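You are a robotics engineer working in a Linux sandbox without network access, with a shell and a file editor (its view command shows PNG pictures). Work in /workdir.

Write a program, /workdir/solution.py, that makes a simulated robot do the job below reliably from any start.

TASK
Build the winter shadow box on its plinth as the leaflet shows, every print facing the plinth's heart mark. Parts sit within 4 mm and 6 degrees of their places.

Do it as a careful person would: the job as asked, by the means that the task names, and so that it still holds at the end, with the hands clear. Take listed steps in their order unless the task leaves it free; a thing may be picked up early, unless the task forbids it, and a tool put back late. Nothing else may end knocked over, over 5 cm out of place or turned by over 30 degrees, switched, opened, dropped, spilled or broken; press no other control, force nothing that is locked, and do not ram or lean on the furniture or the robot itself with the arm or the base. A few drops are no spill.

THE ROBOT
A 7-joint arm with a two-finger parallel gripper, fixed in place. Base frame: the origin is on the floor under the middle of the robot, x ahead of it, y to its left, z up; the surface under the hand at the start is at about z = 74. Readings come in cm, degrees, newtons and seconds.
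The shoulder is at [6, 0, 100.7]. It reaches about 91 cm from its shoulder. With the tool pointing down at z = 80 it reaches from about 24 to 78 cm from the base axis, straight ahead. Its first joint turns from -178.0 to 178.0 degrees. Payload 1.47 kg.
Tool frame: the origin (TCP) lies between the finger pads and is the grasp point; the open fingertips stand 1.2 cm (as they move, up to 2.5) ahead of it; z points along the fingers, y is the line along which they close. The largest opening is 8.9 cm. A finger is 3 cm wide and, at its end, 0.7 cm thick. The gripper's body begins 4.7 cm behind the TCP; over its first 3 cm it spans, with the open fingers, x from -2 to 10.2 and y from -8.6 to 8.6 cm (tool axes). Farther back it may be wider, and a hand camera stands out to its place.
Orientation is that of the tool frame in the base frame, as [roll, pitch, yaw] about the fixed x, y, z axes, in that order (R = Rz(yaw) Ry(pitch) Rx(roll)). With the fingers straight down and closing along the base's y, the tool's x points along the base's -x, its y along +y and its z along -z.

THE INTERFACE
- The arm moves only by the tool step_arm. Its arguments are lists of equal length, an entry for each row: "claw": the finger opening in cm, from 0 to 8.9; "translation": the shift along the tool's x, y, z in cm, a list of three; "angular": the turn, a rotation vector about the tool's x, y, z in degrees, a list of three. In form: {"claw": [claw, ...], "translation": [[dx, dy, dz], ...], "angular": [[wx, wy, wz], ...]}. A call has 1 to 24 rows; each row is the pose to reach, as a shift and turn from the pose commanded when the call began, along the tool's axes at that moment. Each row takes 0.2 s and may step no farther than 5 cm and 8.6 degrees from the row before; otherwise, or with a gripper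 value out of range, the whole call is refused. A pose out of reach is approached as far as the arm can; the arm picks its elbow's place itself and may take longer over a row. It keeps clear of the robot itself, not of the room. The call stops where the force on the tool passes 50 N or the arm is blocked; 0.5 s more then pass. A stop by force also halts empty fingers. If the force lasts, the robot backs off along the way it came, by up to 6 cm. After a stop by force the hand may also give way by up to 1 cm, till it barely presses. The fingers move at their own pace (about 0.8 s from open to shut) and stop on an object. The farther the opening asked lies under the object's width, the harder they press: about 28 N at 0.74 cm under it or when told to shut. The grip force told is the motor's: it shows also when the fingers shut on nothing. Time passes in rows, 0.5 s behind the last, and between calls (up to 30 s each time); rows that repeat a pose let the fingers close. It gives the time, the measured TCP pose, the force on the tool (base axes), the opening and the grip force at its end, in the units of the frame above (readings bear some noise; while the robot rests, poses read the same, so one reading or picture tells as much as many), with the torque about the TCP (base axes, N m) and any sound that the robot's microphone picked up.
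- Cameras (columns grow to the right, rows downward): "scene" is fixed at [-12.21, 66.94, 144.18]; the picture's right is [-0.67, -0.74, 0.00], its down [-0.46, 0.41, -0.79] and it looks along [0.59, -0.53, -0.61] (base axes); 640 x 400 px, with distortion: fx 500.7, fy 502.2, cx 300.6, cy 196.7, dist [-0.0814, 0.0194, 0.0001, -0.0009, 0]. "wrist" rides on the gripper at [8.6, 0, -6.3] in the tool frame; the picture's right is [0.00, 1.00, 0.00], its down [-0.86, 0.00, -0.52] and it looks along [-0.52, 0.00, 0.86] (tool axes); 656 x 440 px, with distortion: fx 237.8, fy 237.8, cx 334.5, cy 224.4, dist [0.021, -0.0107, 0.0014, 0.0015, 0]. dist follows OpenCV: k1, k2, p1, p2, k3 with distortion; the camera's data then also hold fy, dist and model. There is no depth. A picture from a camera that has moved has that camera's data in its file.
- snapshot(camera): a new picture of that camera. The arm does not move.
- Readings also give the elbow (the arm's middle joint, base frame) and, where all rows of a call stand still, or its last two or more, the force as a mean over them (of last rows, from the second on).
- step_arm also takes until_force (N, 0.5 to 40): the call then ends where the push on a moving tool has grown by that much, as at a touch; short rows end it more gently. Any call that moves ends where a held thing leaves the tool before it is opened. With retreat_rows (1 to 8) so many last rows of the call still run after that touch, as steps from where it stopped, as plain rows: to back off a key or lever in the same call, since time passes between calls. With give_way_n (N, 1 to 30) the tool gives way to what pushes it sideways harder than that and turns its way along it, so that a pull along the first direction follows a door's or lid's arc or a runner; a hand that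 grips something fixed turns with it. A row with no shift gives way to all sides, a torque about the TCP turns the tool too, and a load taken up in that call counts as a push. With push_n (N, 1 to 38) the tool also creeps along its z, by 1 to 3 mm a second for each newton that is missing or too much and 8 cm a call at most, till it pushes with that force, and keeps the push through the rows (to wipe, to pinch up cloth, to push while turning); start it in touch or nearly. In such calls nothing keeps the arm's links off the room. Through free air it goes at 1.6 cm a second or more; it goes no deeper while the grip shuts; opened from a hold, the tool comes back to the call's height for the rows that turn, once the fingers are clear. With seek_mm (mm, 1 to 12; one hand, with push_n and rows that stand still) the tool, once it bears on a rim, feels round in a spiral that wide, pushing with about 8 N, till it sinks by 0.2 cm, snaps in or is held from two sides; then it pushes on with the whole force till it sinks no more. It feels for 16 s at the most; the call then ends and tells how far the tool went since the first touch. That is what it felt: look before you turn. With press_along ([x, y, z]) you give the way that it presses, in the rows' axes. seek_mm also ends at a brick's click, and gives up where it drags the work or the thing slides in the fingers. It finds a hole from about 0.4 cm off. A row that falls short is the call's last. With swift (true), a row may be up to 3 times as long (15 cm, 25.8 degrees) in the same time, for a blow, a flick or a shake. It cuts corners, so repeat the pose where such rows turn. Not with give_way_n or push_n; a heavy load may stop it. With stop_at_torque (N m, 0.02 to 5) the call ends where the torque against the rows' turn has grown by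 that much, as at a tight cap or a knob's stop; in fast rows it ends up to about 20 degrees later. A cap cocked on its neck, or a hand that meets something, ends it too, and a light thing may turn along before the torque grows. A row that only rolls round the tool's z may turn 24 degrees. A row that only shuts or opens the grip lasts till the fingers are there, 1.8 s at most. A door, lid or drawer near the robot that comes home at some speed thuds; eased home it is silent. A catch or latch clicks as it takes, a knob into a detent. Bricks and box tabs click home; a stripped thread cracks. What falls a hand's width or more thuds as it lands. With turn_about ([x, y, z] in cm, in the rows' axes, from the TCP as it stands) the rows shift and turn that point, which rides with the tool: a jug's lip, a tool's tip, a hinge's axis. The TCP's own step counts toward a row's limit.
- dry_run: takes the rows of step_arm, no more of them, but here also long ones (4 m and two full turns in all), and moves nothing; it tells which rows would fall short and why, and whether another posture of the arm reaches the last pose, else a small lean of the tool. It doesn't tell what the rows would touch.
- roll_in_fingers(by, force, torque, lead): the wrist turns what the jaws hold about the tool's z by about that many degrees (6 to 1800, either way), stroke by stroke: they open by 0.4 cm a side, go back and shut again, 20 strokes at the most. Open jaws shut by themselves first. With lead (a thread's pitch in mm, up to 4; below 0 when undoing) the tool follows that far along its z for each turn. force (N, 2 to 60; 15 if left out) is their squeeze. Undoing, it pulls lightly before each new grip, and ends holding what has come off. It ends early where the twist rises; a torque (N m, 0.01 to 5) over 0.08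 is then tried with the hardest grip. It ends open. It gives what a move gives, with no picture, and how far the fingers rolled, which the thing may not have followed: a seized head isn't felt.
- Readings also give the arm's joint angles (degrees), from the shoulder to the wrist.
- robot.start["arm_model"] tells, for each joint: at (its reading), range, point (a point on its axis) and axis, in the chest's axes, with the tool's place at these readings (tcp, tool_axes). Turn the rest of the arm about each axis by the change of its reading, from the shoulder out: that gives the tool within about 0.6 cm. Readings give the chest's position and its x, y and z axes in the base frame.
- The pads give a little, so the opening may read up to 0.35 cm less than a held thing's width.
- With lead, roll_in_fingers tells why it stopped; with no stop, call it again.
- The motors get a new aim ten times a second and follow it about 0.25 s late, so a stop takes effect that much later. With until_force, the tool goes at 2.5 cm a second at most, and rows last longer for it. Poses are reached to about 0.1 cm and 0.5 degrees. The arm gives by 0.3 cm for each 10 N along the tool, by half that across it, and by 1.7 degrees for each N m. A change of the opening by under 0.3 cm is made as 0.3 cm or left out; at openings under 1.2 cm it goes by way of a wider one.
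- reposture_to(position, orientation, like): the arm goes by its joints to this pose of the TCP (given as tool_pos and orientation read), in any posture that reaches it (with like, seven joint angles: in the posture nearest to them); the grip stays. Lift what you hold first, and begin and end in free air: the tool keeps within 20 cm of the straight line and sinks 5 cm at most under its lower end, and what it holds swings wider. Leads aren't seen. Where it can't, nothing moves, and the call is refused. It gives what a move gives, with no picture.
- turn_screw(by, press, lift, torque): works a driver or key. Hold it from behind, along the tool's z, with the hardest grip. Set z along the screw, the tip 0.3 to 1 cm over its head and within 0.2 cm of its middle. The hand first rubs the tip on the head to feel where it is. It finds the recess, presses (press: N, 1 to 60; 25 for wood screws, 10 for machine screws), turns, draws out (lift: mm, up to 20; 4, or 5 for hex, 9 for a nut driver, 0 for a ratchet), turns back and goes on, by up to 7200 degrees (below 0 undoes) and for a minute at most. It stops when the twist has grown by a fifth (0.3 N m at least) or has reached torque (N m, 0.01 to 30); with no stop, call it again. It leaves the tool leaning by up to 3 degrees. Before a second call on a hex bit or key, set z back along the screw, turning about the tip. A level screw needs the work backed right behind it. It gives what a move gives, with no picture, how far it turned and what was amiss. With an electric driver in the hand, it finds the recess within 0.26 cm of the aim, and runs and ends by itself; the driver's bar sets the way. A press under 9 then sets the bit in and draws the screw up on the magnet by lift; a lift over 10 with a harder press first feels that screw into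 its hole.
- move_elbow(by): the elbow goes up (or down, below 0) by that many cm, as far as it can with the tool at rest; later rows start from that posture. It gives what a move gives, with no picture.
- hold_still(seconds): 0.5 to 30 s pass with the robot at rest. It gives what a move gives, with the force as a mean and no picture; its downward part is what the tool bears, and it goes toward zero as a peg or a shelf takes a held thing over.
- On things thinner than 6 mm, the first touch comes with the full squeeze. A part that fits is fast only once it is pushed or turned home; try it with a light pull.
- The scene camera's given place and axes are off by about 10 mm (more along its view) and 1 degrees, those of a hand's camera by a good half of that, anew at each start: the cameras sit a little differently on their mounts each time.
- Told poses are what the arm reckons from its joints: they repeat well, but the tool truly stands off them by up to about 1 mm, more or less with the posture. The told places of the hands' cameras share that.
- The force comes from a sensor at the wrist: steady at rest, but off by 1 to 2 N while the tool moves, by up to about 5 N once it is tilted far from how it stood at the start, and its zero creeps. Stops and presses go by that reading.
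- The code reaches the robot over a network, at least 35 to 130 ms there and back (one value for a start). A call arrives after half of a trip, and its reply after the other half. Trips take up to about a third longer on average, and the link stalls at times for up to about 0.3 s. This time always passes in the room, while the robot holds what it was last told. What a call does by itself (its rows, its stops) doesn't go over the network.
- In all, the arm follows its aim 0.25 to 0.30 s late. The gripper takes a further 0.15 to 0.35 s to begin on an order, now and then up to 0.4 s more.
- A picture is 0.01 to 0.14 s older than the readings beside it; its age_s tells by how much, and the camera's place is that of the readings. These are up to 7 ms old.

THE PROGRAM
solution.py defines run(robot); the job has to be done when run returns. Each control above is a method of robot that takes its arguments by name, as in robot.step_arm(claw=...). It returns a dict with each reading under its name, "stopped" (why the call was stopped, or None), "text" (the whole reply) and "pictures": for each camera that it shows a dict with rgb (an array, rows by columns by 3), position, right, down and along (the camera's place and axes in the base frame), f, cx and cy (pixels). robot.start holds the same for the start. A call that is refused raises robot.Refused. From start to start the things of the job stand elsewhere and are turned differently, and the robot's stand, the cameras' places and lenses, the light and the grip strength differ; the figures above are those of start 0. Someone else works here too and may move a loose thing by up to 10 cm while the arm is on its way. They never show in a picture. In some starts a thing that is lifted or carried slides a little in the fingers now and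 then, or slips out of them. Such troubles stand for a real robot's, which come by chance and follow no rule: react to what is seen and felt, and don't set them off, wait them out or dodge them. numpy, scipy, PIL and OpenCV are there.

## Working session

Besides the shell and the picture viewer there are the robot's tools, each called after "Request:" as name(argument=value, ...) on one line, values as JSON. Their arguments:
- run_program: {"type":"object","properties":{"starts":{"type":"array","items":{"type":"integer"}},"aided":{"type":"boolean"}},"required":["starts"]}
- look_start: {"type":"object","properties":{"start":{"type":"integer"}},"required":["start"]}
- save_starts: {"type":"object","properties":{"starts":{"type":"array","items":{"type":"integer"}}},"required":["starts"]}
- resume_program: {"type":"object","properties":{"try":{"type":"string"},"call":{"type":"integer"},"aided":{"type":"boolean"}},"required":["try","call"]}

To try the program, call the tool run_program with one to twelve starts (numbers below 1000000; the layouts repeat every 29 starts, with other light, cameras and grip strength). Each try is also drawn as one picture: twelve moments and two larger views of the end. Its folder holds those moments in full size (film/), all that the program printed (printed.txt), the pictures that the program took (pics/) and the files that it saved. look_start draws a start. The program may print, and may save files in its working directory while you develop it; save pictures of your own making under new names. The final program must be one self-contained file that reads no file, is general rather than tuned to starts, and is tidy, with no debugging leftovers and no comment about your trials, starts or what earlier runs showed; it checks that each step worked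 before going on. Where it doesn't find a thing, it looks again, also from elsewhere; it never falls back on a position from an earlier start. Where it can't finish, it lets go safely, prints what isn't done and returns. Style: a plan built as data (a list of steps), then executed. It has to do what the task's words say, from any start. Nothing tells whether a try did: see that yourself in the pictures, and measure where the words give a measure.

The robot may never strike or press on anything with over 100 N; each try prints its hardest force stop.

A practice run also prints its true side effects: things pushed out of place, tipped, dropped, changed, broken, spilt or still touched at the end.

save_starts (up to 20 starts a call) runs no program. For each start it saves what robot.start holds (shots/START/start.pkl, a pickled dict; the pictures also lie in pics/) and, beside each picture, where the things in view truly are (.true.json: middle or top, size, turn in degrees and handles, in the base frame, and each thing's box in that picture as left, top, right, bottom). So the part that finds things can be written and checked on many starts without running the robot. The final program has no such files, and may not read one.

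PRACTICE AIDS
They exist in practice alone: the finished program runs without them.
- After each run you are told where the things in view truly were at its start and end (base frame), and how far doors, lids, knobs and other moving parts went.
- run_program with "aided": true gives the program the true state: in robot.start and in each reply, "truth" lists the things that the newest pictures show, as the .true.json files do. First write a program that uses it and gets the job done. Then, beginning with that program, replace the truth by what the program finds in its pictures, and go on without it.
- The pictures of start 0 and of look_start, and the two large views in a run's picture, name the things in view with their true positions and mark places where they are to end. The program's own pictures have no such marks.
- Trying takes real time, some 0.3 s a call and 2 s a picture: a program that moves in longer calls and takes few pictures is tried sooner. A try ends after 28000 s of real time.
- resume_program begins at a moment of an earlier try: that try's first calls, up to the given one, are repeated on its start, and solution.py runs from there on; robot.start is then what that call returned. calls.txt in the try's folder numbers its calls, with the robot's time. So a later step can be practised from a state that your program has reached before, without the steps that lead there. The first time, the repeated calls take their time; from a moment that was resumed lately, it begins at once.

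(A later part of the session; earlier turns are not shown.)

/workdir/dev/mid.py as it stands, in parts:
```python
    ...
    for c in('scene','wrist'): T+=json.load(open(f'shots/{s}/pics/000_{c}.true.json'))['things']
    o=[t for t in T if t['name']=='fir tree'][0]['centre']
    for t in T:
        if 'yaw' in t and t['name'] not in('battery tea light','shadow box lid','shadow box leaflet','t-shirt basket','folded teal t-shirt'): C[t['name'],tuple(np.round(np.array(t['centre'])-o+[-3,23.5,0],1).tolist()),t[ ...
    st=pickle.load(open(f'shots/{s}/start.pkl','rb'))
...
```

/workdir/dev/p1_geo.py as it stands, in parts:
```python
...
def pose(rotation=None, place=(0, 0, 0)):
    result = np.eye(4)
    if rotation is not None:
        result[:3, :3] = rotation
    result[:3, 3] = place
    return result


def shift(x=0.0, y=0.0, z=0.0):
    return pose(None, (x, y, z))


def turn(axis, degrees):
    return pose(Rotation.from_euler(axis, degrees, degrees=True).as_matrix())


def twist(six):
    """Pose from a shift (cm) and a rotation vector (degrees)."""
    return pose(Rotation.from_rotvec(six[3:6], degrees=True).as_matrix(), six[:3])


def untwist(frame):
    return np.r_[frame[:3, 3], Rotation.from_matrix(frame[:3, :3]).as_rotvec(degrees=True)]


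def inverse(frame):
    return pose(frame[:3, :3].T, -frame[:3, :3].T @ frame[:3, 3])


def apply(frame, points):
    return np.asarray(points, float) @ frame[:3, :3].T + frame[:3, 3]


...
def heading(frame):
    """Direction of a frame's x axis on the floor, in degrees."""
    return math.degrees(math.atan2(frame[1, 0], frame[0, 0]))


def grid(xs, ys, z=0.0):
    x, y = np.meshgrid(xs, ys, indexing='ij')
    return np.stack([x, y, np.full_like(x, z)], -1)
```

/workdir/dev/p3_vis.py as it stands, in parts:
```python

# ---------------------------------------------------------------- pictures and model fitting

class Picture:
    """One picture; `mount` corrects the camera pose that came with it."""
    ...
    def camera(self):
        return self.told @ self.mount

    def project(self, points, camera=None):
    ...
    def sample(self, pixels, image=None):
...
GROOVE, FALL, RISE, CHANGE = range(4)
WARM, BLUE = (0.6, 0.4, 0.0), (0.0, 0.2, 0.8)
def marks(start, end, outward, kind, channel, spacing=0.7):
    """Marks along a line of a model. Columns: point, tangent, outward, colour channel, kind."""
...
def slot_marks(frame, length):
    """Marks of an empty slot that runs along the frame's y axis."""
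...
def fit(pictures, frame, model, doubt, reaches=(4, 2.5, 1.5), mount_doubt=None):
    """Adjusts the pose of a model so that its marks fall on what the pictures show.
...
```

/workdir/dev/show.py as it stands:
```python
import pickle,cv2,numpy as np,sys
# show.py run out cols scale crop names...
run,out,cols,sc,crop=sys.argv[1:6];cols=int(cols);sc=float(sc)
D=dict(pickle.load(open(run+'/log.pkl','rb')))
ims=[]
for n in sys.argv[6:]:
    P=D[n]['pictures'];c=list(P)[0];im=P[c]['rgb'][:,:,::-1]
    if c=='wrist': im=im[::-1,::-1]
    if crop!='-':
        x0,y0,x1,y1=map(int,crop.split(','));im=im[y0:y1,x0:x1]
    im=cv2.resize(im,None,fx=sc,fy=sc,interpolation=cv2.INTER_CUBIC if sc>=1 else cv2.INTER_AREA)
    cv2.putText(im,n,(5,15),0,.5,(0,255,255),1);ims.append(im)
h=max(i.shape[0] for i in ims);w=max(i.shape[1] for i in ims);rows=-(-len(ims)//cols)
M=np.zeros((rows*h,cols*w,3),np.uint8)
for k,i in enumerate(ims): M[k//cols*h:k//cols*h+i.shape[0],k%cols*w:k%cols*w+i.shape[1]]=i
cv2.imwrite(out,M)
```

View /workdir/v/a.png

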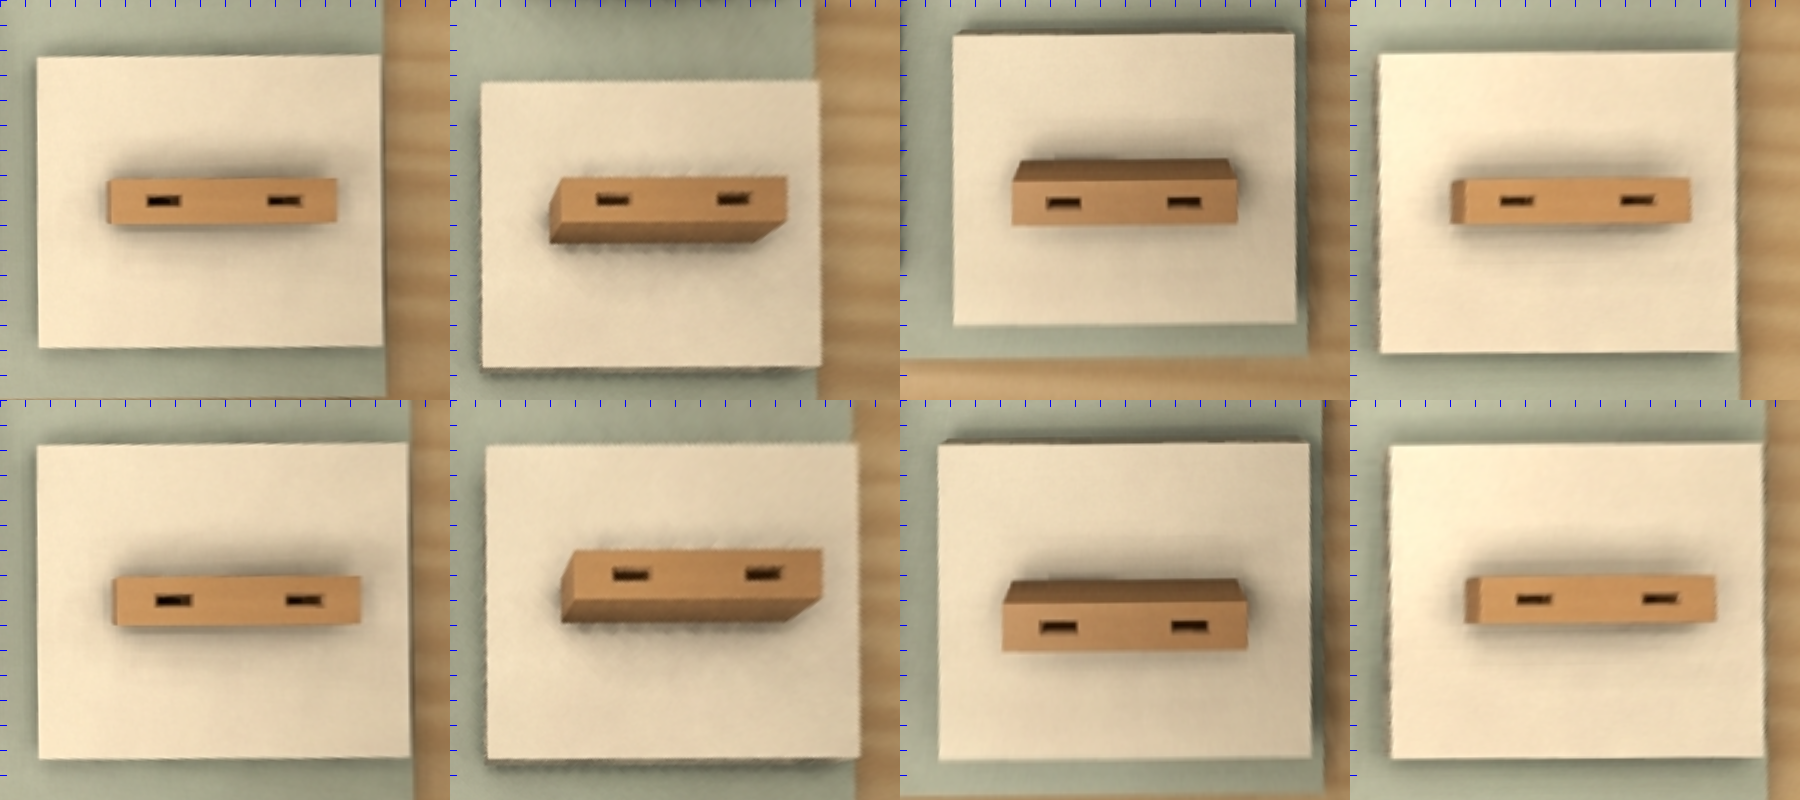

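```bash
cd /workdir
cat > dev/p2_arm.py <<'E'


# ---------------------------------------------------------------- the arm

class Trouble(Exception):
    """A step did not work."""


def facing(yaw):
    """Tool pose with the fingers straight down; at yaw 0 they close along y and the camera is behind."""
    return turn('z', yaw) @ pose(np.diag([-1.0, 1.0, -1.0]))


def tip_lead(opening):
    """How far the fingertips stand ahead of the TCP."""
    return 2.5 - 1.3 * ((opening - 1.5) / 7.4) ** 2


def raised(frame, height):
    return shift(z=height) @ frame


def at_height(frame, z):
    return raised(frame, z - frame[2, 3])


def wrist_yaw(frame):
    """Yaw of a tool pose, unwrapped to the range that the last joint covers at that place."""
    middle = math.degrees(math.atan2(frame[1, 3], frame[0, 3])) - 180
    turned = frame[:3, :3] @ facing(0)[:3, :3]
    yaw = math.degrees(math.atan2(turned[1, 0] - turned[0, 1], turned[0, 0] + turned[1, 1]))
    return middle + (yaw - middle + 180) % 360 - 180


def between(start, end, step, angle=8.0):
    """Poses from one pose to another; the yaw goes the way that the wrist can turn."""
    yaws = wrist_yaw(start), wrist_yaw(end)
    leans = [untwist(turn('z', -yaw) @ frame @ facing(0))[3:] for yaw, frame in zip(yaws, (start, end))]
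    way = end[:3, 3] - start[:3, 3]
    swing = abs(yaws[1] - yaws[0]) + np.linalg.norm(leans[1] - leans[0])
    count = max(1, math.ceil(np.linalg.norm(way) / step), math.ceil(swing / angle))
    return [shift(*(start[:3, 3] + t * way)) @ turn('z', yaws[0] + t * (yaws[1] - yaws[0]))
            @ twist(np.r_[0, 0, 0, leans[0] + t * (leans[1] - leans[0])]) @ facing(0)
            for t in np.arange(1, count + 1) / count]


class Arm:
    """Moves the tool to poses in the base frame and takes pictures with the hand camera."""

    def __init__(self, robot):
        self.robot, self.mount = robot, np.eye(4)
        self.note(robot.start)
        self.aim, self.claw = self.tool, min(8.9, self.width)

    def note(self, reply):
        axes = Rotation.from_euler('xyz', reply['orientation'], degrees=True).as_matrix()
        self.reply, self.tool = reply, pose(axes, reply['tool_pos'])
        self.width, self.force = reply['gripper_width'], np.array(reply['contact_force'])

    def rows(self, poses):
        steps = [untwist(inverse(self.aim) @ frame) for frame in poses]
        return dict(claw=[self.claw] * len(steps), translation=[step[:3].tolist() for step in steps],
                    angular=[step[3:].tolist() for step in steps])

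    def follow(self, poses, **options):
        """Runs through the poses; returns why the arm stopped, or None."""
        for first in range(0, len(poses), 24):
            batch = poses[first:first + 24]
            self.note(self.robot.step_arm(**self.rows(batch), **options))
            lag = untwist(inverse(batch[-1]) @ self.tool)
            short = np.linalg.norm(lag[:3]) > 0.6 or np.linalg.norm(lag[3:]) > 2.5
            if self.reply['stopped'] or short or 'push_n' in options:
                self.aim = self.tool
                if self.reply['stopped'] or 'push_n' not in options:
                    return self.reply['stopped'] or 'out of reach'
            else:
                self.aim = batch[-1] @ twist(0.35 * lag)
        return None

    def move(self, *targets, step=4.0, claw=None):
        """Goes through free air."""
        self.claw = self.claw if claw is None else claw
        poses = [self.aim]
        for target in targets:
            poses += between(poses[-1], target, step)
        stopped = self.follow(poses[1:] + poses[-1:])
        if stopped:
            raise Trouble(f'the arm stopped: {stopped}')

    def feel(self, target, force, step=0.3):
        """Goes slowly towards a pose; true if something is touched on the way."""
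        return bool(self.follow(between(self.aim, target, step, 2.0) + [target], until_force=force))

    def travel(self, target, level, claw=None):
        """Goes up to the level, across, and down to the target."""
        start = at_height(self.aim, max(level, self.aim[2, 3]))
        self.move(start, at_height(target, max(level, target[2, 3])), target, claw=claw)

    def grip(self, claw):
        self.claw = claw
        aim = self.aim
        self.follow([aim] * 2)
        self.aim = self.aim if self.reply['stopped'] else aim
        return self.width

    def look(self):
        return Picture(self.robot.snapshot(camera='wrist')['pictures']['wrist'], self.mount, self.tool)
E
cat > dev/b1.py <<'E'

import pickle
np.set_printoptions(precision=2,suppress=True,linewidth=200)
SL=[(5.6,0,0,10.15),(.6,0,0,9.15),(-1.4,0,0,8.15),(-3.4,3.4,0,1.35),(-3.4,-3.4,0,1.75),(-5.6,0,0,11.15),(0,6.75,90,7.15),(0,-6.75,90,7.15)]
M=np.vstack([slot_marks(shift(u,v)@turn('z',a),l) for u,v,a,l in SL])
def coarse(pic,frame,span,yaws,res=.2):
    g=np.arange(-span-9,span+9.01,res);im=pic.sample(pic.project(apply(frame,grid(g,g))))@np.array(WARM,np.float32)
    top=cv2.morphologyEx(im,cv2.MORPH_CLOSE,np.ones((7,7)));dark=cv2.GaussianBlur((top-im)/(top+30),(0,0),1.2)
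    best=(-1,)
    for y in yaws:
        T=np.zeros((91,91),np.float32)
        for u,v,a,l in SL:
            e=apply(turn('z',y)@shift(u,v)@turn('z',a),[[0,-l/2,0],[0,l/2,0]])[:,1::-1]/res+45
            cv2.line(T,*map(tuple,(e*16).round().astype(int).tolist()),1,1,cv2.LINE_8,4)
        m=cv2.matchTemplate(dark,cv2.GaussianBlur(T,(0,0),1.5),cv2.TM_CCOEFF_NORMED);i,j=np.unravel_index(m.argmax(),m.shape)
        if m.max()>best[0]: best=(m.max(),frame@shift(i*res-span,j*res-span)@turn('z',y))
    return best
def calib(pics,K):
    pts=np.array([[-5,-5,0],[5,5,0],[5,-5,0],[-5,5.,0]]);obs=[]
    for p in pics:
        s,F=coarse(p,K,2.4,(-2,0,2));F,q=fit([p],F,lambda p,f:M,[1,1,1,1,1,3]);obs.append(p.project(apply(F,pts)))
    x=least_squares(lambda x:np.r_[np.concatenate([(p.project(apply(K@twist(x),pts),p.told@twist(x[6:]))-o).ravel() for p,o in zip(pics,obs)]),x/[3,3,3,.01,.01,5,1,1,1,1,1,1]],np.zeros(12)).x
    for p in pics:p.mount=twist(x[6:])
    return fit(pics,K@twist(x),lambda p,f:M,[1,1,1,.01,.01,2],(2.5,1.5),[1,1,1,1,1,1])
def stretch(T):
    z=T[:3,2];d=T[:3,3]-24.7*z-[6,0,100.7];a=d@z
    return math.hypot(a,np.linalg.norm(d-a*z)-7.6)
# name, rack, slot, turn, grip(along,tips), via, aside
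PARTS=[('snowman',(-3,15.5),(-3.4,-3.4),0,(0,2.9),[(-3,15.5,5),(-3.4,-3.4,5)]),
('fir tree',(-3,23.5),(-3.4,3.4),0,(0,2.8),[(-3,23.5,5),(-3.4,3.4,5)]),
('village panel',(2.5,19.5),(-1.4,0),0,(-.3,3.2),[(2.5,19.5,5),(-1.4,0,5)]),
('snowy hills panel',(7,19.5),(.6,0),0,(2.0,4.7),[(7,19.5,5),(.6,0,5)]),
'tl',
('night sky panel',(15.5,19.5),(5.6,0),0,(0,7.8),[(15.5,19.5,1.5),(15.5,6,3),(6,0,3)]),
('side wall',(10.5,-19.5),(0,6.75),-90,(0,7.8),[(10.5,-19.5,11),(0,7.75,11),(0,7.75,1),]),
('side wall',(15.5,-19.5),(0,-6.75),-90,(0,7.8),[(15.5,-19.5,11),(0,-7.75,11),(0,-7.75,1)]),
('window frame',(11.3,19.5),(-5.6,0),0,(0,8.2),[(11.3,19.5,1.5),(-7,19.5,5),(-7,0,3),(-7,0,1)]),
'lid',
('heart topper',(-8.5,23.5),(0,2.4),0,(0,2.5),[(-8.5,23.5,14),(0,2.4,14)]),
('round topper',(-8.5,15.5),(0,-2.4),0,(0,2.5),[(-8.5,15.5,17),(0,-2.4,17)])]
def run(robot):
    log=[];out=open('out.txt','w')
    def say(*a): print(*a,file=out,flush=True)
    try: job(robot,log,say)
    except Trouble as e: print('TROUBLE',e,log[-1][0])
    finally: pickle.dump(log,open('log.pkl','wb'))
def job(robot,log,say):
    a=Arm(robot)
    def snap(name):
        r=robot.snapshot(camera='wrist');r['arm']={k:v for k,v in a.reply.items() if k not in('pictures','truth')};log.append((name,r))
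        return Picture(r['pictures']['wrist'],a.mount,a.tool)
    def tr(name,near):
        c=[t for t in log[-1][1]['truth'] if name in t['name']]
        return min(c,key=lambda t:np.linalg.norm(np.array(t['centre'])-near)) if c else None
    def held(name):
        t=tr(name,a.tool[:3,3])
        return (apply(inverse(a.tool),t['centre']),t['tilt']) if t else (np.zeros(3),-1)
    a.note(robot.reposture_to(position=[40,22,104],orientation=[180,0,90],like=[30,0,0,110,0,70,-60]));a.aim=shift(40,22,104)@facing(-90)
    say(robot.dry_run(**a.rows([shift(60,50,90)@facing(-90),shift(50,50,90)@facing(-90)])))
    s,K=coarse(snap('top'),shift(42,20,77),35,range(0,360,4));pics=[]
    for k,(x,y,z,yaw) in enumerate([(0,0,15,-90),(8,0,15,-90),(0,-8,15,-90),(0,0,8,-90),(0,0,14,-180),(0,0,14,-270),(0,0,8,-270)]):
        a.travel(K@shift(x,y,z)@facing(yaw),91);pics.append(snap('p%d'%k))
    K,q=calib(pics,K);a.mount=pics[0].mount;say('K',untwist(K),q,untwist(a.mount))
    def seat(T,depth,name):
        a.move(raised(T,depth+1.0),step=.5)
        a.feel(raised(T,-.3),3,.15);h0=a.tool[2,3]-T[2,3];hs=[h0]
        for rad in (.12,.22,.35):
            if hs[-1]<depth-.45: break
            z=a.aim[2,3]-T[2,3]
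            a.follow([shift(*(np.array([math.cos(k*.785),math.sin(k*.785)])*min(rad,.05*k)),z)@T for k in range(1,15)]+[raised(T,z)]*2,push_n=5,press_along=(T[:3,:3].T@[0,0,-1]).tolist())
            hs.append(a.tool[2,3]-T[2,3])
        say('  seat',np.array(hs),a.tool[:3,3]-T[:3,3],a.force)
        if len(hs)>1 or h0>.2: print(name,'seat',np.array(hs))
    def carry(name,Ts,w):
        snap(name+'_grip');h0=held(name)
        a.move(raised(a.aim,2.2),step=.6);a.move(*Ts,step=3)
        snap(name+'_hover');h1=held(name);say(name,w,a.width,h0,h1)
        if np.linalg.norm(h0[0]-h1[0])>.2 or h1[1]!=h0[1] or abs(a.width-w)>.1: print(name,'SLID',h1[0]-h0[0],h0[1],h1[1],w,a.width)
        if a.width<.1: raise Trouble('lost')
    level=92;host=K
    for part in PARTS:
        if part=='tl':
            a.travel(K@shift(0,0,24)@facing(-140),level);snap('tl_far');t=tr('tea light',0)
            if not t or t['tilt']>5: print('tl skipped');continue
            c=t['centre'];G=shift(z=1.7+tip_lead(3.7));yaw=-90 if abs(c[1]-K[1,3])<7 else -180
            a.travel(shift(c[0],c[1],88)@facing(yaw),level,5.5);snap('tl_pre');c2=tr('tea light',0)['centre']
            if np.linalg.norm(np.subtract(c,c2))>.3: print('tl MOVED',c,c2)
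            T=shift(c2[0],c2[1],75)@G@facing(yaw);a.move(at_height(T,88),raised(T,4));a.feel(T,8,.5);w=a.grip(2.9)
            T=K@shift(3.2,0,-1.2)@G@facing(-180)
            carry('tea light',[at_height(a.aim,91),at_height(T,91),raised(T,3.5)],w);seat(T,1.2,'tl');a.grip(5);a.move(at_height(a.aim,level));snap('tl_done');continue
        if part=='lid':
            a.travel(K@shift(-3,-22,20)@facing(-140),level,4);snap('lid_far');t=tr('lid',0);c=t['centre']
            yaw=(t['yaw']+90+180)%180-90-90;yaw=yaw-180 if yaw>-90 else yaw
            yaw=(t['yaw']+225)%180-225
            G=shift(z=1.55+tip_lead(1.8))
            a.travel(shift(c[0],c[1],88)@facing(yaw),level);snap('lid_pre');t=tr('lid',0);c2=t['centre']
            if np.linalg.norm(np.subtract(c,c2))>.3: print('lid MOVED',c,c2)
            yaw=(t['yaw']+225)%180-225
            T=shift(c2[0],c2[1],c2[2]-1.4+(.15 if t['tilt'] else 0))@G@facing(yaw);a.move(at_height(T,88),raised(T,3));a.feel(T,8,.5);w=a.grip(0)
            T=K@shift(0,0,8.0)@G@facing(-90)
            carry('lid',[at_height(a.aim,93),at_height(T,93),raised(T,3.0)],w);seat(T,1.0,'lid');a.grip(3.5);a.move(at_height(a.aim,96));p=snap('lid_done');say(tr('lid',0))
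            t=tr('lid',0);host=shift(*t['centre'])@shift(z=1.4)@turn('z',heading(K))
            LM=np.vstack([slot_marks(shift(0,v),1.35) for v in(-2.4,2.4)]+[marks((s*.9,-4.4,0),(s*.9,4.4,0),(s,0,0),RISE,BLUE) for s in(-1,1)]+[marks((-.8,-4.5,0),(.8,-4.5,0),(0,-1,0),RISE,BLUE,.3)])
            host2,q=fit([p],host,lambda p,f:LM,[1,1,.02,.01,.01,2]);say('host',untwist(inverse(K)@host),untwist(inverse(K)@host2),q);host=host2;level=97;continue
        name,rack,slot,ang,(al,tips),via=part
        src=K@shift(*rack,-1.7);dst=host@shift(*slot,-1.3)@turn('z',ang)
        for lean in range(0,41,4):
            G=shift(0,al,tips)@turn('x',lean)@shift(z=2.45)@facing(-90)
            if max(stretch(src@G),stretch(at_height(src@G,level)),stretch(K@shift(*via[0])@G))<62.3: break
        a.travel(raised(src@G,6),level,1.4);snap(name+'_pre');t=tr(name,a.tool[:3,3]);say(name,'lean',lean,t and apply(inverse(src),t['centre']))
        a.move(raised(src@G,3.8),step=1)
        if a.feel(src@G,6,.5): print(name,'touched at',a.tool[2,3]-(src@G)[2,3])
        w=a.grip(0);G2=inverse(src)@a.tool;say('  G',untwist(inverse(G)@G2),a.force)
        carry(name,[K@shift(*v)@turn('z',ang if k else 0)@G for k,v in enumerate(via)]+[raised(dst@G,2.3)],w)
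        seat(dst@G,1.27,name);a.grip(1.3);a.move(raised(a.aim,4),step=1);a.move(at_height(a.aim,max(level,a.aim[2,3])));snap(name+'_done');t=tr(name,a.tool[:3,3]);say('  end',t and (apply(inverse(dst),t['centre']),t['tilt']))
    a.travel(K@shift(-14,0,22)@facing(-30),99);snap('end');print('done')
E
cat dev/p1_geo.py dev/p2_arm.py dev/p3_vis.py dev/b1.py > solution.py; python3 -c "import solution"
```

```text
(no output)
```

Request:
run_program(starts=[0], aided=true)

```text
start 0: the program ran to its end; ended at 317 s after 199 calls; force stops 0; side effects: none; picture: runs/010_start0/film.png
truly, at the start (base frame, cm): night sky panel middle [51.7, 36.5, 80.5], turned -90.0 degrees; snowy hills panel middle [43.2, 36.5, 78.9], turned -90.0 degrees; village panel middle [38.7, 36.5, 78.7], turned -90.0 degrees; fir tree middle [33.2, 40.5, 78.2], turned -90.0 degrees; snowman middle [33.2, 32.5, 78.0], turned -90.0 degrees; side wall middle [46.7, -2.5, 80.5], turned -90.0 degrees; side wall middle [51.7, -2.5, 80.5], turned -90.0 degrees; window frame middle [47.5, 36.5, 80.5], turned -90.0 degrees; heart topper middle [27.7, 40.5, 77.8], turned -90.0 degrees; round topper middle [27.7, 32.5, 77.8], turned -90.0 degrees; battery tea light middle [48.3, 12.3, 77.3], turned 78.0 degrees; shadow box lid middle [34.2, -6.6, 76.4], turned 38.0 degrees; shadow box kit board middle [39.2, 17.0, 75.3], turned -90.0 degrees; slotted plinth middle [36.2, 17.0, 76.0], turned -90.0 degrees; shadow box leaflet middle [69.2, 24.5, 87.3], turned -93.0 degrees; yellow t-shirt middle [61.4, 58.3, 77.7], its own corners (two of the hem, then the upper outer ends) [[62.8, 53.4, 74.5], [56.8, 55.2, 74.6], [52.7, 58.1, 74.5], [62.7, 61.8, 74.6]], the middle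 of its top edge [56.8, 56.5, 79.1], 18% lying open
truly, at the end (base frame, cm): village panel middle [34.8, 17.0, 79.1], turned -90.0 degrees; fir tree middle [32.8, 20.4, 78.6], turned -90.0 degrees; snowman middle [32.8, 13.6, 78.4], turned -90.0 degrees; side wall middle [36.2, 23.7, 80.9], turned 180.0 degrees; side wall middle [36.2, 10.1, 80.9], turned 180.0 degrees; window frame middle [30.5, 17.0, 80.9], turned -90.0 degrees; heart topper middle [33.2, 19.3, 87.4], turned -90.0 degrees; round topper middle [27.7, 32.5, 77.8], turned -90.0 degrees; shadow box lid middle [36.1, 16.9, 86.6], turned 90.0 degrees; shadow box kit board middle [39.2, 17.0, 75.3], turned -90.0 degrees; slotted plinth middle [36.2, 17.0, 76.0], turned -90.0 degrees; shadow box leaflet middle [69.2, 24.5, 87.3], turned -93.0 degrees; t-shirt basket middle [60.2, 58.0, 77.2], turned 0.0 degrees; yellow t-shirt middle [61.4, 58.3, 77.7], its own corners (two of the hem, then the upper outer ends) [[62.8, 53.4, 74.5], [56.8, 55.2, 74.6], [52.7, 58.1, 74.5], [62.7, 61.8, 74.6]], the middle of its top edge [56.8, 56.5, 79.1], 18% lying open
snowman SLID [ 0.04 -0.01  0.09] 0 1 0.28 0.28
fir tree seat [ 0.99 -0.02]
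village panel seat [ 1.21 -0.01]
snowy hills panel seat [ 1.16 -0.09]
night sky panel seat [ 0.96 -0.03]
heart topper seat [2.47 2.42 2.42 2.42]
TROUBLE the arm stopped: stopped in row 5: the held thing left the tool; the commanded pose is now the measured one round topper_grip
```

```bash
cd /workdir; cat runs/010_start0/out.txt; tail -22 runs/010_start0/calls.txt | cut -c1-250; python3 dev/show.py runs/010_start0 v/a.png 3 0.9 - lid_hover lid_done "heart topper_grip" "heart topper_hover" "heart topper_done" "round topper_grip"
```

```text
{'stopped': None, 'text': 'would fall short: row 1 (row 1: the arm is stretched; short by 3.2 cm and 0.0 degrees; another posture of the arm reaches the last pose)', 'would fall short': 'row 1 (row 1: the arm is stretched; short by 3.2 cm and 0.0 degrees; another posture of the arm reaches the last pose)', 'truth': [{'name': 'night sky panel', 'centre': [51.7, 36.5, 80.5], 'size': [13.0, 0.3, 10.3], 'yaw': -90.0, 'tilt': 0, 'foot_top_z': [75.3, 85.6]}, {'name': 'snowy hills panel', 'centre': [43.2, 36.5, 78.9], 'size': [12.0, 0.3, 7.1], 'yaw': -90.0, 'tilt': 0, 'foot_top_z': [75.3, 82.5]}, {'name': 'village panel', 'centre': [38.7, 36.5, 78.7], 'size': [12.0, 0.3, 6.7], 'yaw': -90.0, 'tilt': 0, 'foot_top_z': [75.3, 82.0]}, {'name': 'fir tree', 'centre': [33.2, 40.5, 78.2], 'size': [3.0, 0.3, 5.7], 'yaw': -90.0, 'tilt': 0, 'foot_top_z': [75.3, 81.0]}, {'name': 'snowman', 'centre': [33.2, 32.5, 78.0], 'size': [2.2, 0.3, 5.4], 'yaw': -90.0, 'tilt': 0, 'foot_top_z': [75.3, 80.7]}, {'name': 'side wall', 'centre': [46.7, -2.5, 80.5], 'size': [11.5, 0.3, 10.3], 'yaw': -90.0, 'tilt': 0, 'foot_top_z': [75.3, 85.6]}, {'name': 'side wall', 'centre': [51.7, -2.5, 80.5], 'size': [11.5, 0.3, 10.3], 'yaw': -90.0, 'tilt': 0, 'foot_top_z': [75.3, 85.6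]}, {'name': 'window frame', 'centre': [47.5, 36.5, 80.5], 'size': [13.0, 0.3, 10.3], 'yaw': -90.0, 'tilt': 0, 'foot_top_z': [75.3, 85.6]}, {'name': 'heart topper', 'centre': [27.7, 40.5, 77.8], 'size': [4.0, 0.3, 4.9], 'yaw': -90.0, 'tilt': 0, 'foot_top_z': [75.3, 80.2]}, {'name': 'round topper', 'centre': [27.7, 32.5, 77.8], 'size': [3.6, 0.3, 5.0], 'yaw': -90.0, 'tilt': 0, 'foot_top_z': [75.3, 80.3]}, {'name': 'battery tea light', 'centre': [48.3, 12.3, 77.3], 'size': [3.7, 3.7, 4.5], 'yaw': 78.0, 'tilt': 0, 'foot_top_z': [75.0, 79.5]}, {'name': 'shadow box lid', 'centre': [34.2, -6.6, 76.4], 'size': [14.9, 12.6, 2.8], 'yaw': 38.0, 'tilt': 0, 'foot_top_z': [75.0, 77.8]}, {'name': 'slotted plinth', 'centre': [36.2, 17.0, 76.0], 'size': [16.0, 14.0, 2.0], 'yaw': -90.0, 'tilt': 0, 'foot_top_z': [75.0, 77.0]}, {'name': 'shadow box kit board', 'centre': [39.2, 17.0, 75.3], 'size': [56.0, 30.0, 2.7], 'yaw': -90.0, 'tilt': 0, 'foot_top_z': [74.0, 76.6]}, {'name': 'shadow box leaflet', 'centre': [69.2, 24.5, 87.3], 'size': [42.0, 19.3, 26.5], 'yaw': -93.0, 'tilt': 0, 'foot_top_z': [74.0, 100.5]}], 'pictures': {}}
K [36.21 17.   78.12  0.    0.   -0.04] 0.9467312348668281 [-0.9   0.48  0.1   0.13  0.5   0.12]
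snowman lean 0 [-0.03 -0.    1.58]
  G [-0.02 -0.04 -0.04  0.1   0.3   0.06] [ 0.  -0.1  0.1]
snowman 0.28 0.28 (array([0.  , 0.02, 3.71]), 0) (array([0.04, 0.01, 3.8 ]), 1)
  seat [0.05] [-0.01  0.01  0.05] [ 0.  -0.4  0.3]
  end (array([-0.01, -0.  ,  1.58]), 0)
fir tree lean 0 [-0.03 -0.    1.78]
  G [-0.02 -0.03  0.01 -0.   -0.    0.06] [-0.1 -0.2  0. ]
fir tree 0.28 0.28 (array([ 0.02, -0.  ,  3.46]), 0) (array([ 0.1 , -0.02,  3.49]), 0)
  seat [ 0.99 -0.02] [ 0.03  0.03 -0.02] [-0.7 -1.2  5.2]
  end (array([-0.02,  0.1 ,  1.78]), 0)
village panel lean 0 [-0.03  0.    2.28]
  G [-0.06 -0.01  0.04 -0.   -0.    0.06] [-0.1 -0.4 -0.3]
village panel 0.28 0.28 (array([ 0.36, -0.02,  3.33]), 0) (array([0.32, 0.03, 3.3 ]), 0)
  seat [ 1.21 -0.01] [ 0.07  0.02 -0.01] [-2.7 -2.5  7.6]
  end (array([-0.01,  0.1 ,  2.28]), 0)
snowy hills panel lean 0 [-0.03  0.01  2.48]
  G [-0.02  0.03  0.09 -0.   -0.1   0.16] [-0.3 -0.3 -0.2]
snowy hills panel 0.33 0.33 (array([-1.96, -0.05,  4.58]), 0) (array([-1.94, -0.01,  4.58]), 0)
  seat [ 1.16 -0.09] [ 0.04  0.02 -0.09] [-2.1 -1.2  6.7]
  end (array([-0.01,  0.  ,  2.48]), 0)
tea light 3.73 3.73 (array([-0.01,  0.02,  1.76]), 0) (array([-0.04,  0.02,  1.74]), 0)
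  seat [-0.34] [-0.    0.08 -0.34] [-0.1 -0.4 -0.3]
night sky panel lean 0 [-0.03  0.01  4.08]
  G [ 0.03  0.05  0.02 -0.1   0.4  -0.14] [-0.1 -0.2 -0.1]
night sky panel 0.28 0.28 (array([-0.06, -0.09,  6.15]), 0) (array([-0.04,  0.01,  6.15]), 0)
  seat [ 0.96 -0.03] [ 0.13 -0.03 -0.03] [-1.  -0.5  6.2]
  end (array([-0.01, -0.1 ,  4.08]), 0)
side wall lean 0 [0.   0.01 4.08]
  G [-0.   -0.03  0.01 -0.   -0.2   0.06] [ 0.4 -0.3  0. ]
side wall 0.28 0.28 (array([0.03, 0.03, 6.16]), 0) (array([-0.05,  0.02,  6.12]), 0)
  seat [-0.] [ 0.02 -0.04 -0.  ] [ 0.1 -0.3  0.6]
  end (array([ 0.05, -0.02,  4.08]), 0)
side wall lean 0 [0.   0.01 4.08]
  G [ 0.   -0.01  0.   -0.   -0.1   0.06] [ 0.2 -0.3 -0.2]
side wall 0.28 0.28 (array([0.02, 0.01, 6.17]), 0) (array([-0.09,  0.01,  6.21]), 0)
  seat [-0.] [ 0.   -0.01 -0.  ] [ 0.  -0.3  0.2]
  end (array([ 0.05, -0.01,  4.08]), 0)
window frame lean 0 [-0.03  0.01  4.08]
  G [-0.03  0.09 -0.01  0.1   0.2   0.06] [ 0.1 -0.3  0.1]
window frame 0.28 0.28 (array([ 0.02, -0.11,  6.58]), 0) (array([-0.03, -0.05,  6.65]), 0)
  seat [0.05] [-0.01  0.01  0.05] [ 0.1 -0.3  0.1]
  end (array([-0.01, -0.  ,  4.08]), 0)
lid 1.8 1.8 (array([-0.02, -0.  ,  2.55]), 0) (array([ 0.02, -0.01,  2.57]), 0)
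  seat [-0.32] [-0.   -0.02 -0.32] [-0.2 -0.4 -0.9]
{'name': 'shadow box lid', 'centre': [36.2, 17.0, 86.5], 'size': [14.9, 12.6, 2.8], 'yaw': 90.0, 'tilt': 0, 'foot_top_z': [85.1, 87.9]}
host [-0.01  0.    9.78 -0.   -0.    0.  ] [ 0.15  0.    9.78 -0.   -0.   -0.08] 0.3170731707317073
heart topper lean 0 [-0.03 -0.01  1.38]
  G [ 0.03 -0.01  0.03  0.1   0.2   0.26] [ 0.2 -0.2 -0.2]
heart topper 0.28 0.28 (array([-0.05, -0.01,  3.54]), 0) (array([ 0.01, -0.04,  3.61]), 0)
  seat [2.47 2.42 2.42 2.42] [-0.04 -0.02  2.42] [-0.4 -1.3  4.3]
  end (array([-3.17, -0.11,  0.8 ]), 111)
round topper lean 0 [-0.03 -0.01  1.38]
  G [ 0.01 -0.02  0.01  0.1  -0.   -0.04] [ 0.1 -0.1 -0.2]
178 282.0 s step_arm
179 283.4 s step_arm
180 283.5 s snapshot
181 285.1 s step_arm
182 289.0 s step_arm
183 289.1 s snapshot
184 290.1 s step_arm
185 291.3 s step_arm
186 295.1 s step_arm
187 298.9 s step_arm
188 302.8 s step_arm
189 304.6 s step_arm
190 306.2 s step_arm
191 307.3 s step_arm
192 307.4 s snapshot
193 309.8 s step_arm
194 309.9 s snapshot
195 311.3 s step_arm
196 313.7 s step_arm
197 315.4 s step_arm
198 315.4 s snapshot
199 317.2 s step_arm
```

View /workdir/runs/010_start0/film.png

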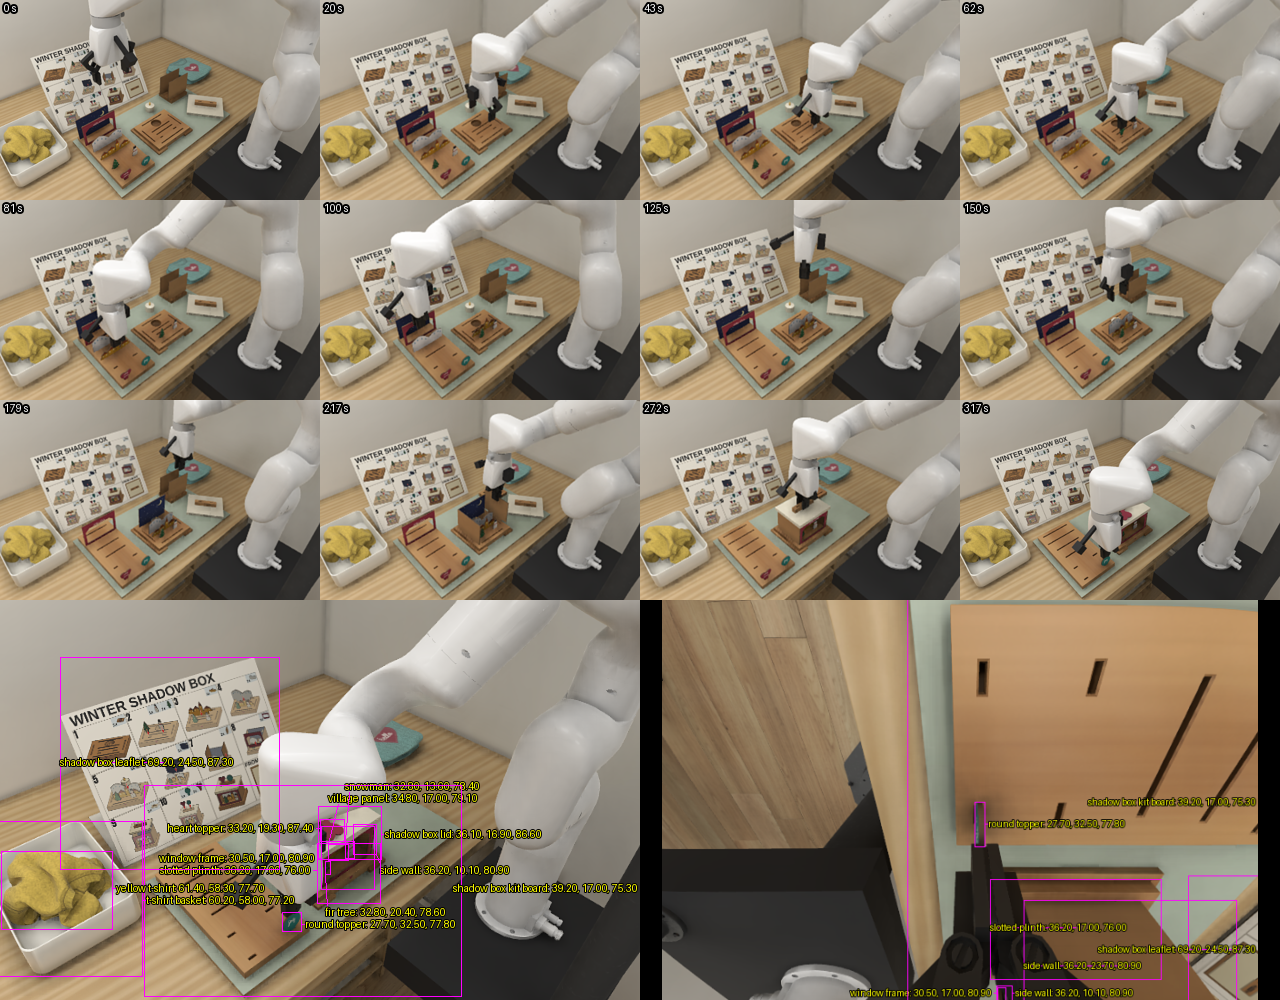

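View /workdir/v/a.png

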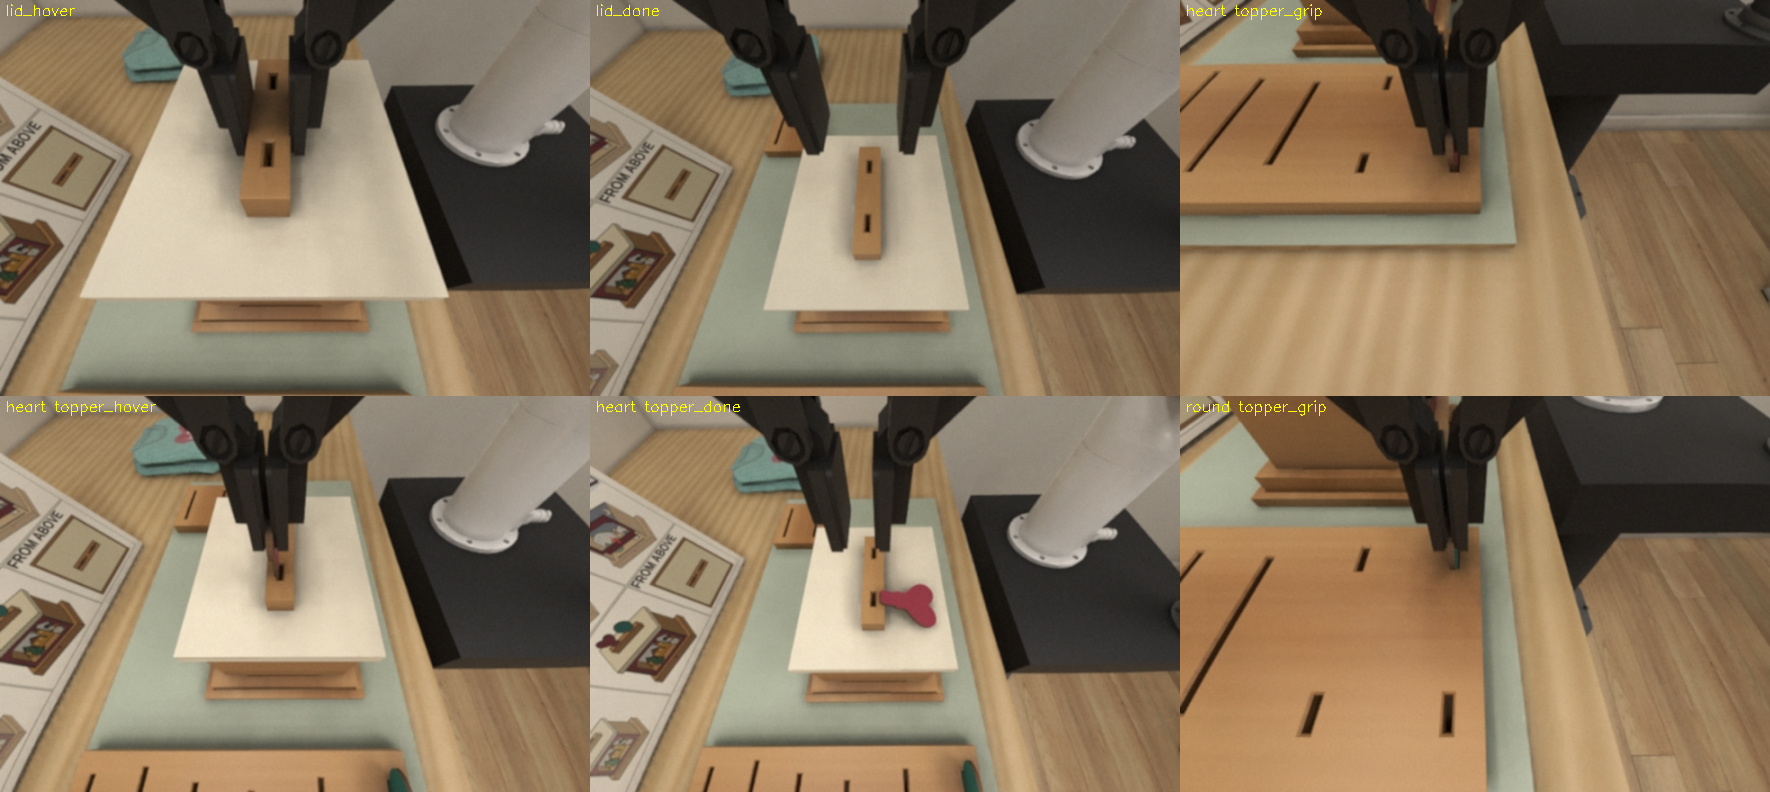

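```bash
cd /workdir; python3 - <<'E'
s=open('dev/b1.py').read()
s=s.replace("""    for k,(x,y,z,yaw) in enumerate([(0,0,15,-90),(8,0,15,-90),(0,-8,15,-90),(0,0,8,-90),(0,0,14,-180),(0,0,14,-270),(0,0,8,-270)]):
        a.travel(K@shift(x,y,z)@facing(yaw),91);pics.append(snap('p%d'%k))""","""    for k,(x,y,z,yaw,pit) in enumerate([(0,0,15,-90,0),(0,-5,15,-90,25),(7,0,15,-90,0),(0,0,8,-90,0),(0,0,14,-180,0),(0,5,15,-270,25),(0,0,14,-270,0),(0,0,8,-270,0)]):
        a.travel(K@shift(x,y,z)@facing(yaw)@turn('y',pit),91);pics.append(snap('p%d'%k))""")
s=s.replace("    say(robot.dry_run(**a.rows([shift(60,50,90)@facing(-90),shift(50,50,90)@facing(-90)])))\n","")
s=s.replace("if len(hs)>1 or h0>.2: print(name,'seat',np.array(hs))","if len(hs)>2 or abs(hs[-1])>.25: print(name,'seat',np.array(hs))")
s=s.replace("or h1[1]!=h0[1] or","or abs(h1[1]-h0[1])>1 or")
s=s.replace("T=K@shift(0,0,8.0)","T=K@shift(0,0,8.05)")
open('dev/b1.py','w').write(s)
E
cat dev/p1_geo.py dev/p2_arm.py dev/p3_vis.py dev/b1.py > solution.py; python3 -c "import solution"
```

```text
(no output)
```

Request:
run_program(starts=[0,1,11], aided=true)

```text
start 0: the program ran to its end; ended at 326 s after 207 calls; force stops 0; side effects: none; picture: runs/011_start0/film.png
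truly, at the start (base frame, cm): night sky panel middle [51.7, 36.5, 80.5], turned -90.0 degrees; snowy hills panel middle [43.2, 36.5, 78.9], turned -90.0 degrees; village panel middle [38.7, 36.5, 78.7], turned -90.0 degrees; fir tree middle [33.2, 40.5, 78.2], turned -90.0 degrees; snowman middle [33.2, 32.5, 78.0], turned -90.0 degrees; side wall middle [46.7, -2.5, 80.5], turned -90.0 degrees; side wall middle [51.7, -2.5, 80.5], turned -90.0 degrees; window frame middle [47.5, 36.5, 80.5], turned -90.0 degrees; heart topper middle [27.7, 40.5, 77.8], turned -90.0 degrees; round topper middle [27.7, 32.5, 77.8], turned -90.0 degrees; battery tea light middle [48.3, 12.3, 77.3], turned 78.0 degrees; shadow box lid middle [34.2, -6.6, 76.4], turned 38.0 degrees; shadow box kit board middle [39.2, 17.0, 75.3], turned -90.0 degrees; slotted plinth middle [36.2, 17.0, 76.0], turned -90.0 degrees; shadow box leaflet middle [69.2, 24.5, 87.3], turned -93.0 degrees; yellow t-shirt middle [61.4, 58.3, 77.7], its own corners (two of the hem, then the upper outer ends) [[62.8, 53.4, 74.5], [56.8, 55.2, 74.6], [52.7, 58.1, 74.5], [62.7, 61.8, 74.6]], the middle of its top edge [56.8, 56.5, 79.1], 18% lying open
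truly, at the end (base frame, cm): village panel middle [34.8, 17.0, 79.1], turned -90.0 degrees; fir tree middle [32.8, 20.4, 78.6], turned -90.0 degrees; snowman middle [32.8, 13.6, 78.4], turned -90.0 degrees; side wall middle [36.2, 23.7, 80.9], turned 180.0 degrees; side wall middle [36.2, 10.2, 80.9], turned 180.0 degrees; window frame middle [30.6, 17.0, 80.9], turned -90.0 degrees; heart topper middle [36.2, 19.4, 89.1], turned -90.0 degrees; round topper middle [36.2, 14.6, 89.1], turned -90.0 degrees; battery tea light middle [49.8, 22.0, 77.3], turned 77.0 degrees; shadow box lid middle [36.2, 17.0, 86.5], turned 90.0 degrees; slotted plinth middle [36.2, 17.0, 76.0], turned -90.0 degrees; shadow box kit board middle [39.2, 17.0, 75.3], turned -90.0 degrees
snowy hills panel SLID [-0.11  0.05  2.1 ] 0 1 0.28 0.28
snowy hills panel seat [2.19 2.15 2.12 2.1 ]
tea light SLID [ 0.76 -6.55  4.17] 0 0 2.92 2.92
tl seat [-0.3]
window frame SLID [-0.04  0.05  0.45] 0 0 0.28 0.28
window frame seat [0.46]
done

start 1: the program ran to its end; ended at 270 s after 167 calls; force stops 0; side effects: none; picture: runs/011_start1/film.png
truly, at the start (base frame, cm): night sky panel middle [51.7, 46.5, 80.5], turned -90.0 degrees; snowy hills panel middle [43.2, 46.5, 78.9], turned -90.0 degrees; village panel middle [38.7, 46.5, 78.7], turned -90.0 degrees; fir tree middle [33.2, 50.5, 78.2], turned -90.0 degrees; snowman middle [33.2, 42.5, 78.0], turned -90.0 degrees; side wall middle [46.7, 7.5, 80.5], turned -90.0 degrees; side wall middle [51.7, 7.5, 80.5], turned -90.0 degrees; window frame middle [47.5, 46.5, 80.5], turned -90.0 degrees; heart topper middle [27.7, 50.5, 77.8], turned -90.0 degrees; round topper middle [27.7, 42.5, 77.8], turned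 -90.0 degrees; battery tea light middle [46.6, 24.3, 77.3], turned 171.0 degrees; shadow box lid middle [33.2, 7.5, 76.4], turned -90.0 degrees; slotted plinth middle [36.2, 27.0, 76.0], turned -90.0 degrees; shadow box kit board middle [39.2, 27.0, 75.3], turned -90.0 degrees; shadow box leaflet middle [69.4, 28.4, 87.3], turned -85.0 degrees
truly, at the end (base frame, cm): snowy hills panel middle [36.8, 27.0, 79.3], turned -90.0 degrees; village panel middle [34.8, 27.0, 79.1], turned -90.0 degrees; fir tree middle [32.8, 30.4, 78.6], turned -90.0 degrees; side wall middle [36.3, 33.7, 80.9], turned 180.0 degrees; side wall middle [36.3, 20.2, 80.9], turned -180.0 degrees; window frame middle [30.6, 27.0, 80.9], turned -90.0 degrees; heart topper middle [27.7, 50.5, 77.8], turned -90.0 degrees; round topper middle [27.7, 42.5, 77.8], turned -90.0 degrees; shadow box lid middle [33.2, 7.5, 76.4], turned -90.0 degrees; slotted plinth middle [36.2, 27.0, 76.0], turned -90.0 degrees; shadow box kit board middle [39.2, 27.0, 75.3], turned -90.0 degrees; folded teal t-shirt middle [58.2, -13.4, 77.0], turned -89.0 degrees; folded teal t-shirt middle [58.8, -12.8, 75.0], turned -91.0 degrees; shadow box leaflet middle [69.4, 28.4, 87.3], turned -85.0 degrees
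village panel SLID [ 0.   -0.03  0.31] 0 2 0.28 0.28
village panel seat [1.58 0.32]
tl seat [-0.3]
night sky panel SLID [ 0.04 -0.11  0.36] 0 0 0.28 0.28
night sky panel seat [0.35]
side wall SLID [ 0.04 -0.04  0.28] 0 0 0.28 0.28
window frame seat [2.07 1.52 1.26 0.44]
TROUBLE the arm stopped: stopped in row 4: the arm was blocked; the commanded pose is now the measured one lid_pre

start 11: the program ran to its end; ended at 242 s after 152 calls; force stops 0; side effects: none; picture: runs/011_start11/film.png
truly, at the start (base frame, cm): night sky panel middle [61.7, 51.5, 80.5], turned -90.0 degrees; snowy hills panel middle [53.2, 51.5, 78.9], turned -90.0 degrees; village panel middle [48.7, 51.5, 78.7], turned -90.0 degrees; fir tree middle [43.2, 55.5, 78.2], turned -90.0 degrees; snowman middle [43.2, 47.5, 78.0], turned -90.0 degrees; side wall middle [56.7, 12.5, 80.5], turned -90.0 degrees; side wall middle [61.7, 12.5, 80.5], turned -90.0 degrees; window frame middle [57.5, 51.5, 80.5], turned -90.0 degrees; heart topper middle [37.7, 55.5, 77.8], turned -90.0 degrees; round topper middle [37.7, 47.5, 77.8], turned -90.0 degrees; battery tea light middle [62.1, 35.0, 77.3], turned 45.0 degrees; shadow box lid middle [41.4, 6.8, 76.4], turned -84.0 degrees; slotted plinth middle [46.2, 32.0, 76.0], turned -90.0 degrees; shadow box kit board middle [49.2, 32.0, 75.3], turned -90.0 degrees
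truly, at the end (base frame, cm): night sky panel middle [51.8, 32.0, 80.9], turned -90.0 degrees; snowy hills panel middle [46.8, 32.0, 79.3], turned -90.0 degrees; village panel middle [44.8, 32.0, 79.1], turned -90.0 degrees; fir tree middle [42.8, 35.4, 78.6], turned -90.0 degrees; snowman middle [42.8, 28.6, 78.4], turned -90.0 degrees; side wall middle [46.2, 38.8, 80.9], turned -180.0 degrees; side wall middle [46.3, 25.2, 80.9], turned -180.0 degrees; window frame middle [57.2, 51.5, 80.5], turned -90.0 degrees; heart topper middle [37.7, 55.5, 77.8], turned -90.0 degrees; round topper middle [37.7, 47.5, 77.8], turned -90.0 degrees; battery tea light middle [49.4, 32.0, 77.9], turned -46.0 degrees; shadow box lid middle [41.4, 6.8, 76.4], turned -84.0 degrees; slotted plinth middle [46.2, 32.0, 76.0], turned -90.0 degrees; shadow box kit board middle [49.2, 32.0, 75.3], turned -90.0 degrees; shadow box leaflet middle [82.5, 30.3, 87.3], turned -83.0 degrees
window frame touched at 2.5726231148568672
window frame SLID [18.75 16.83  5.63] 2 4 0.0 0.0
TROUBLE lost window frame_hover
```

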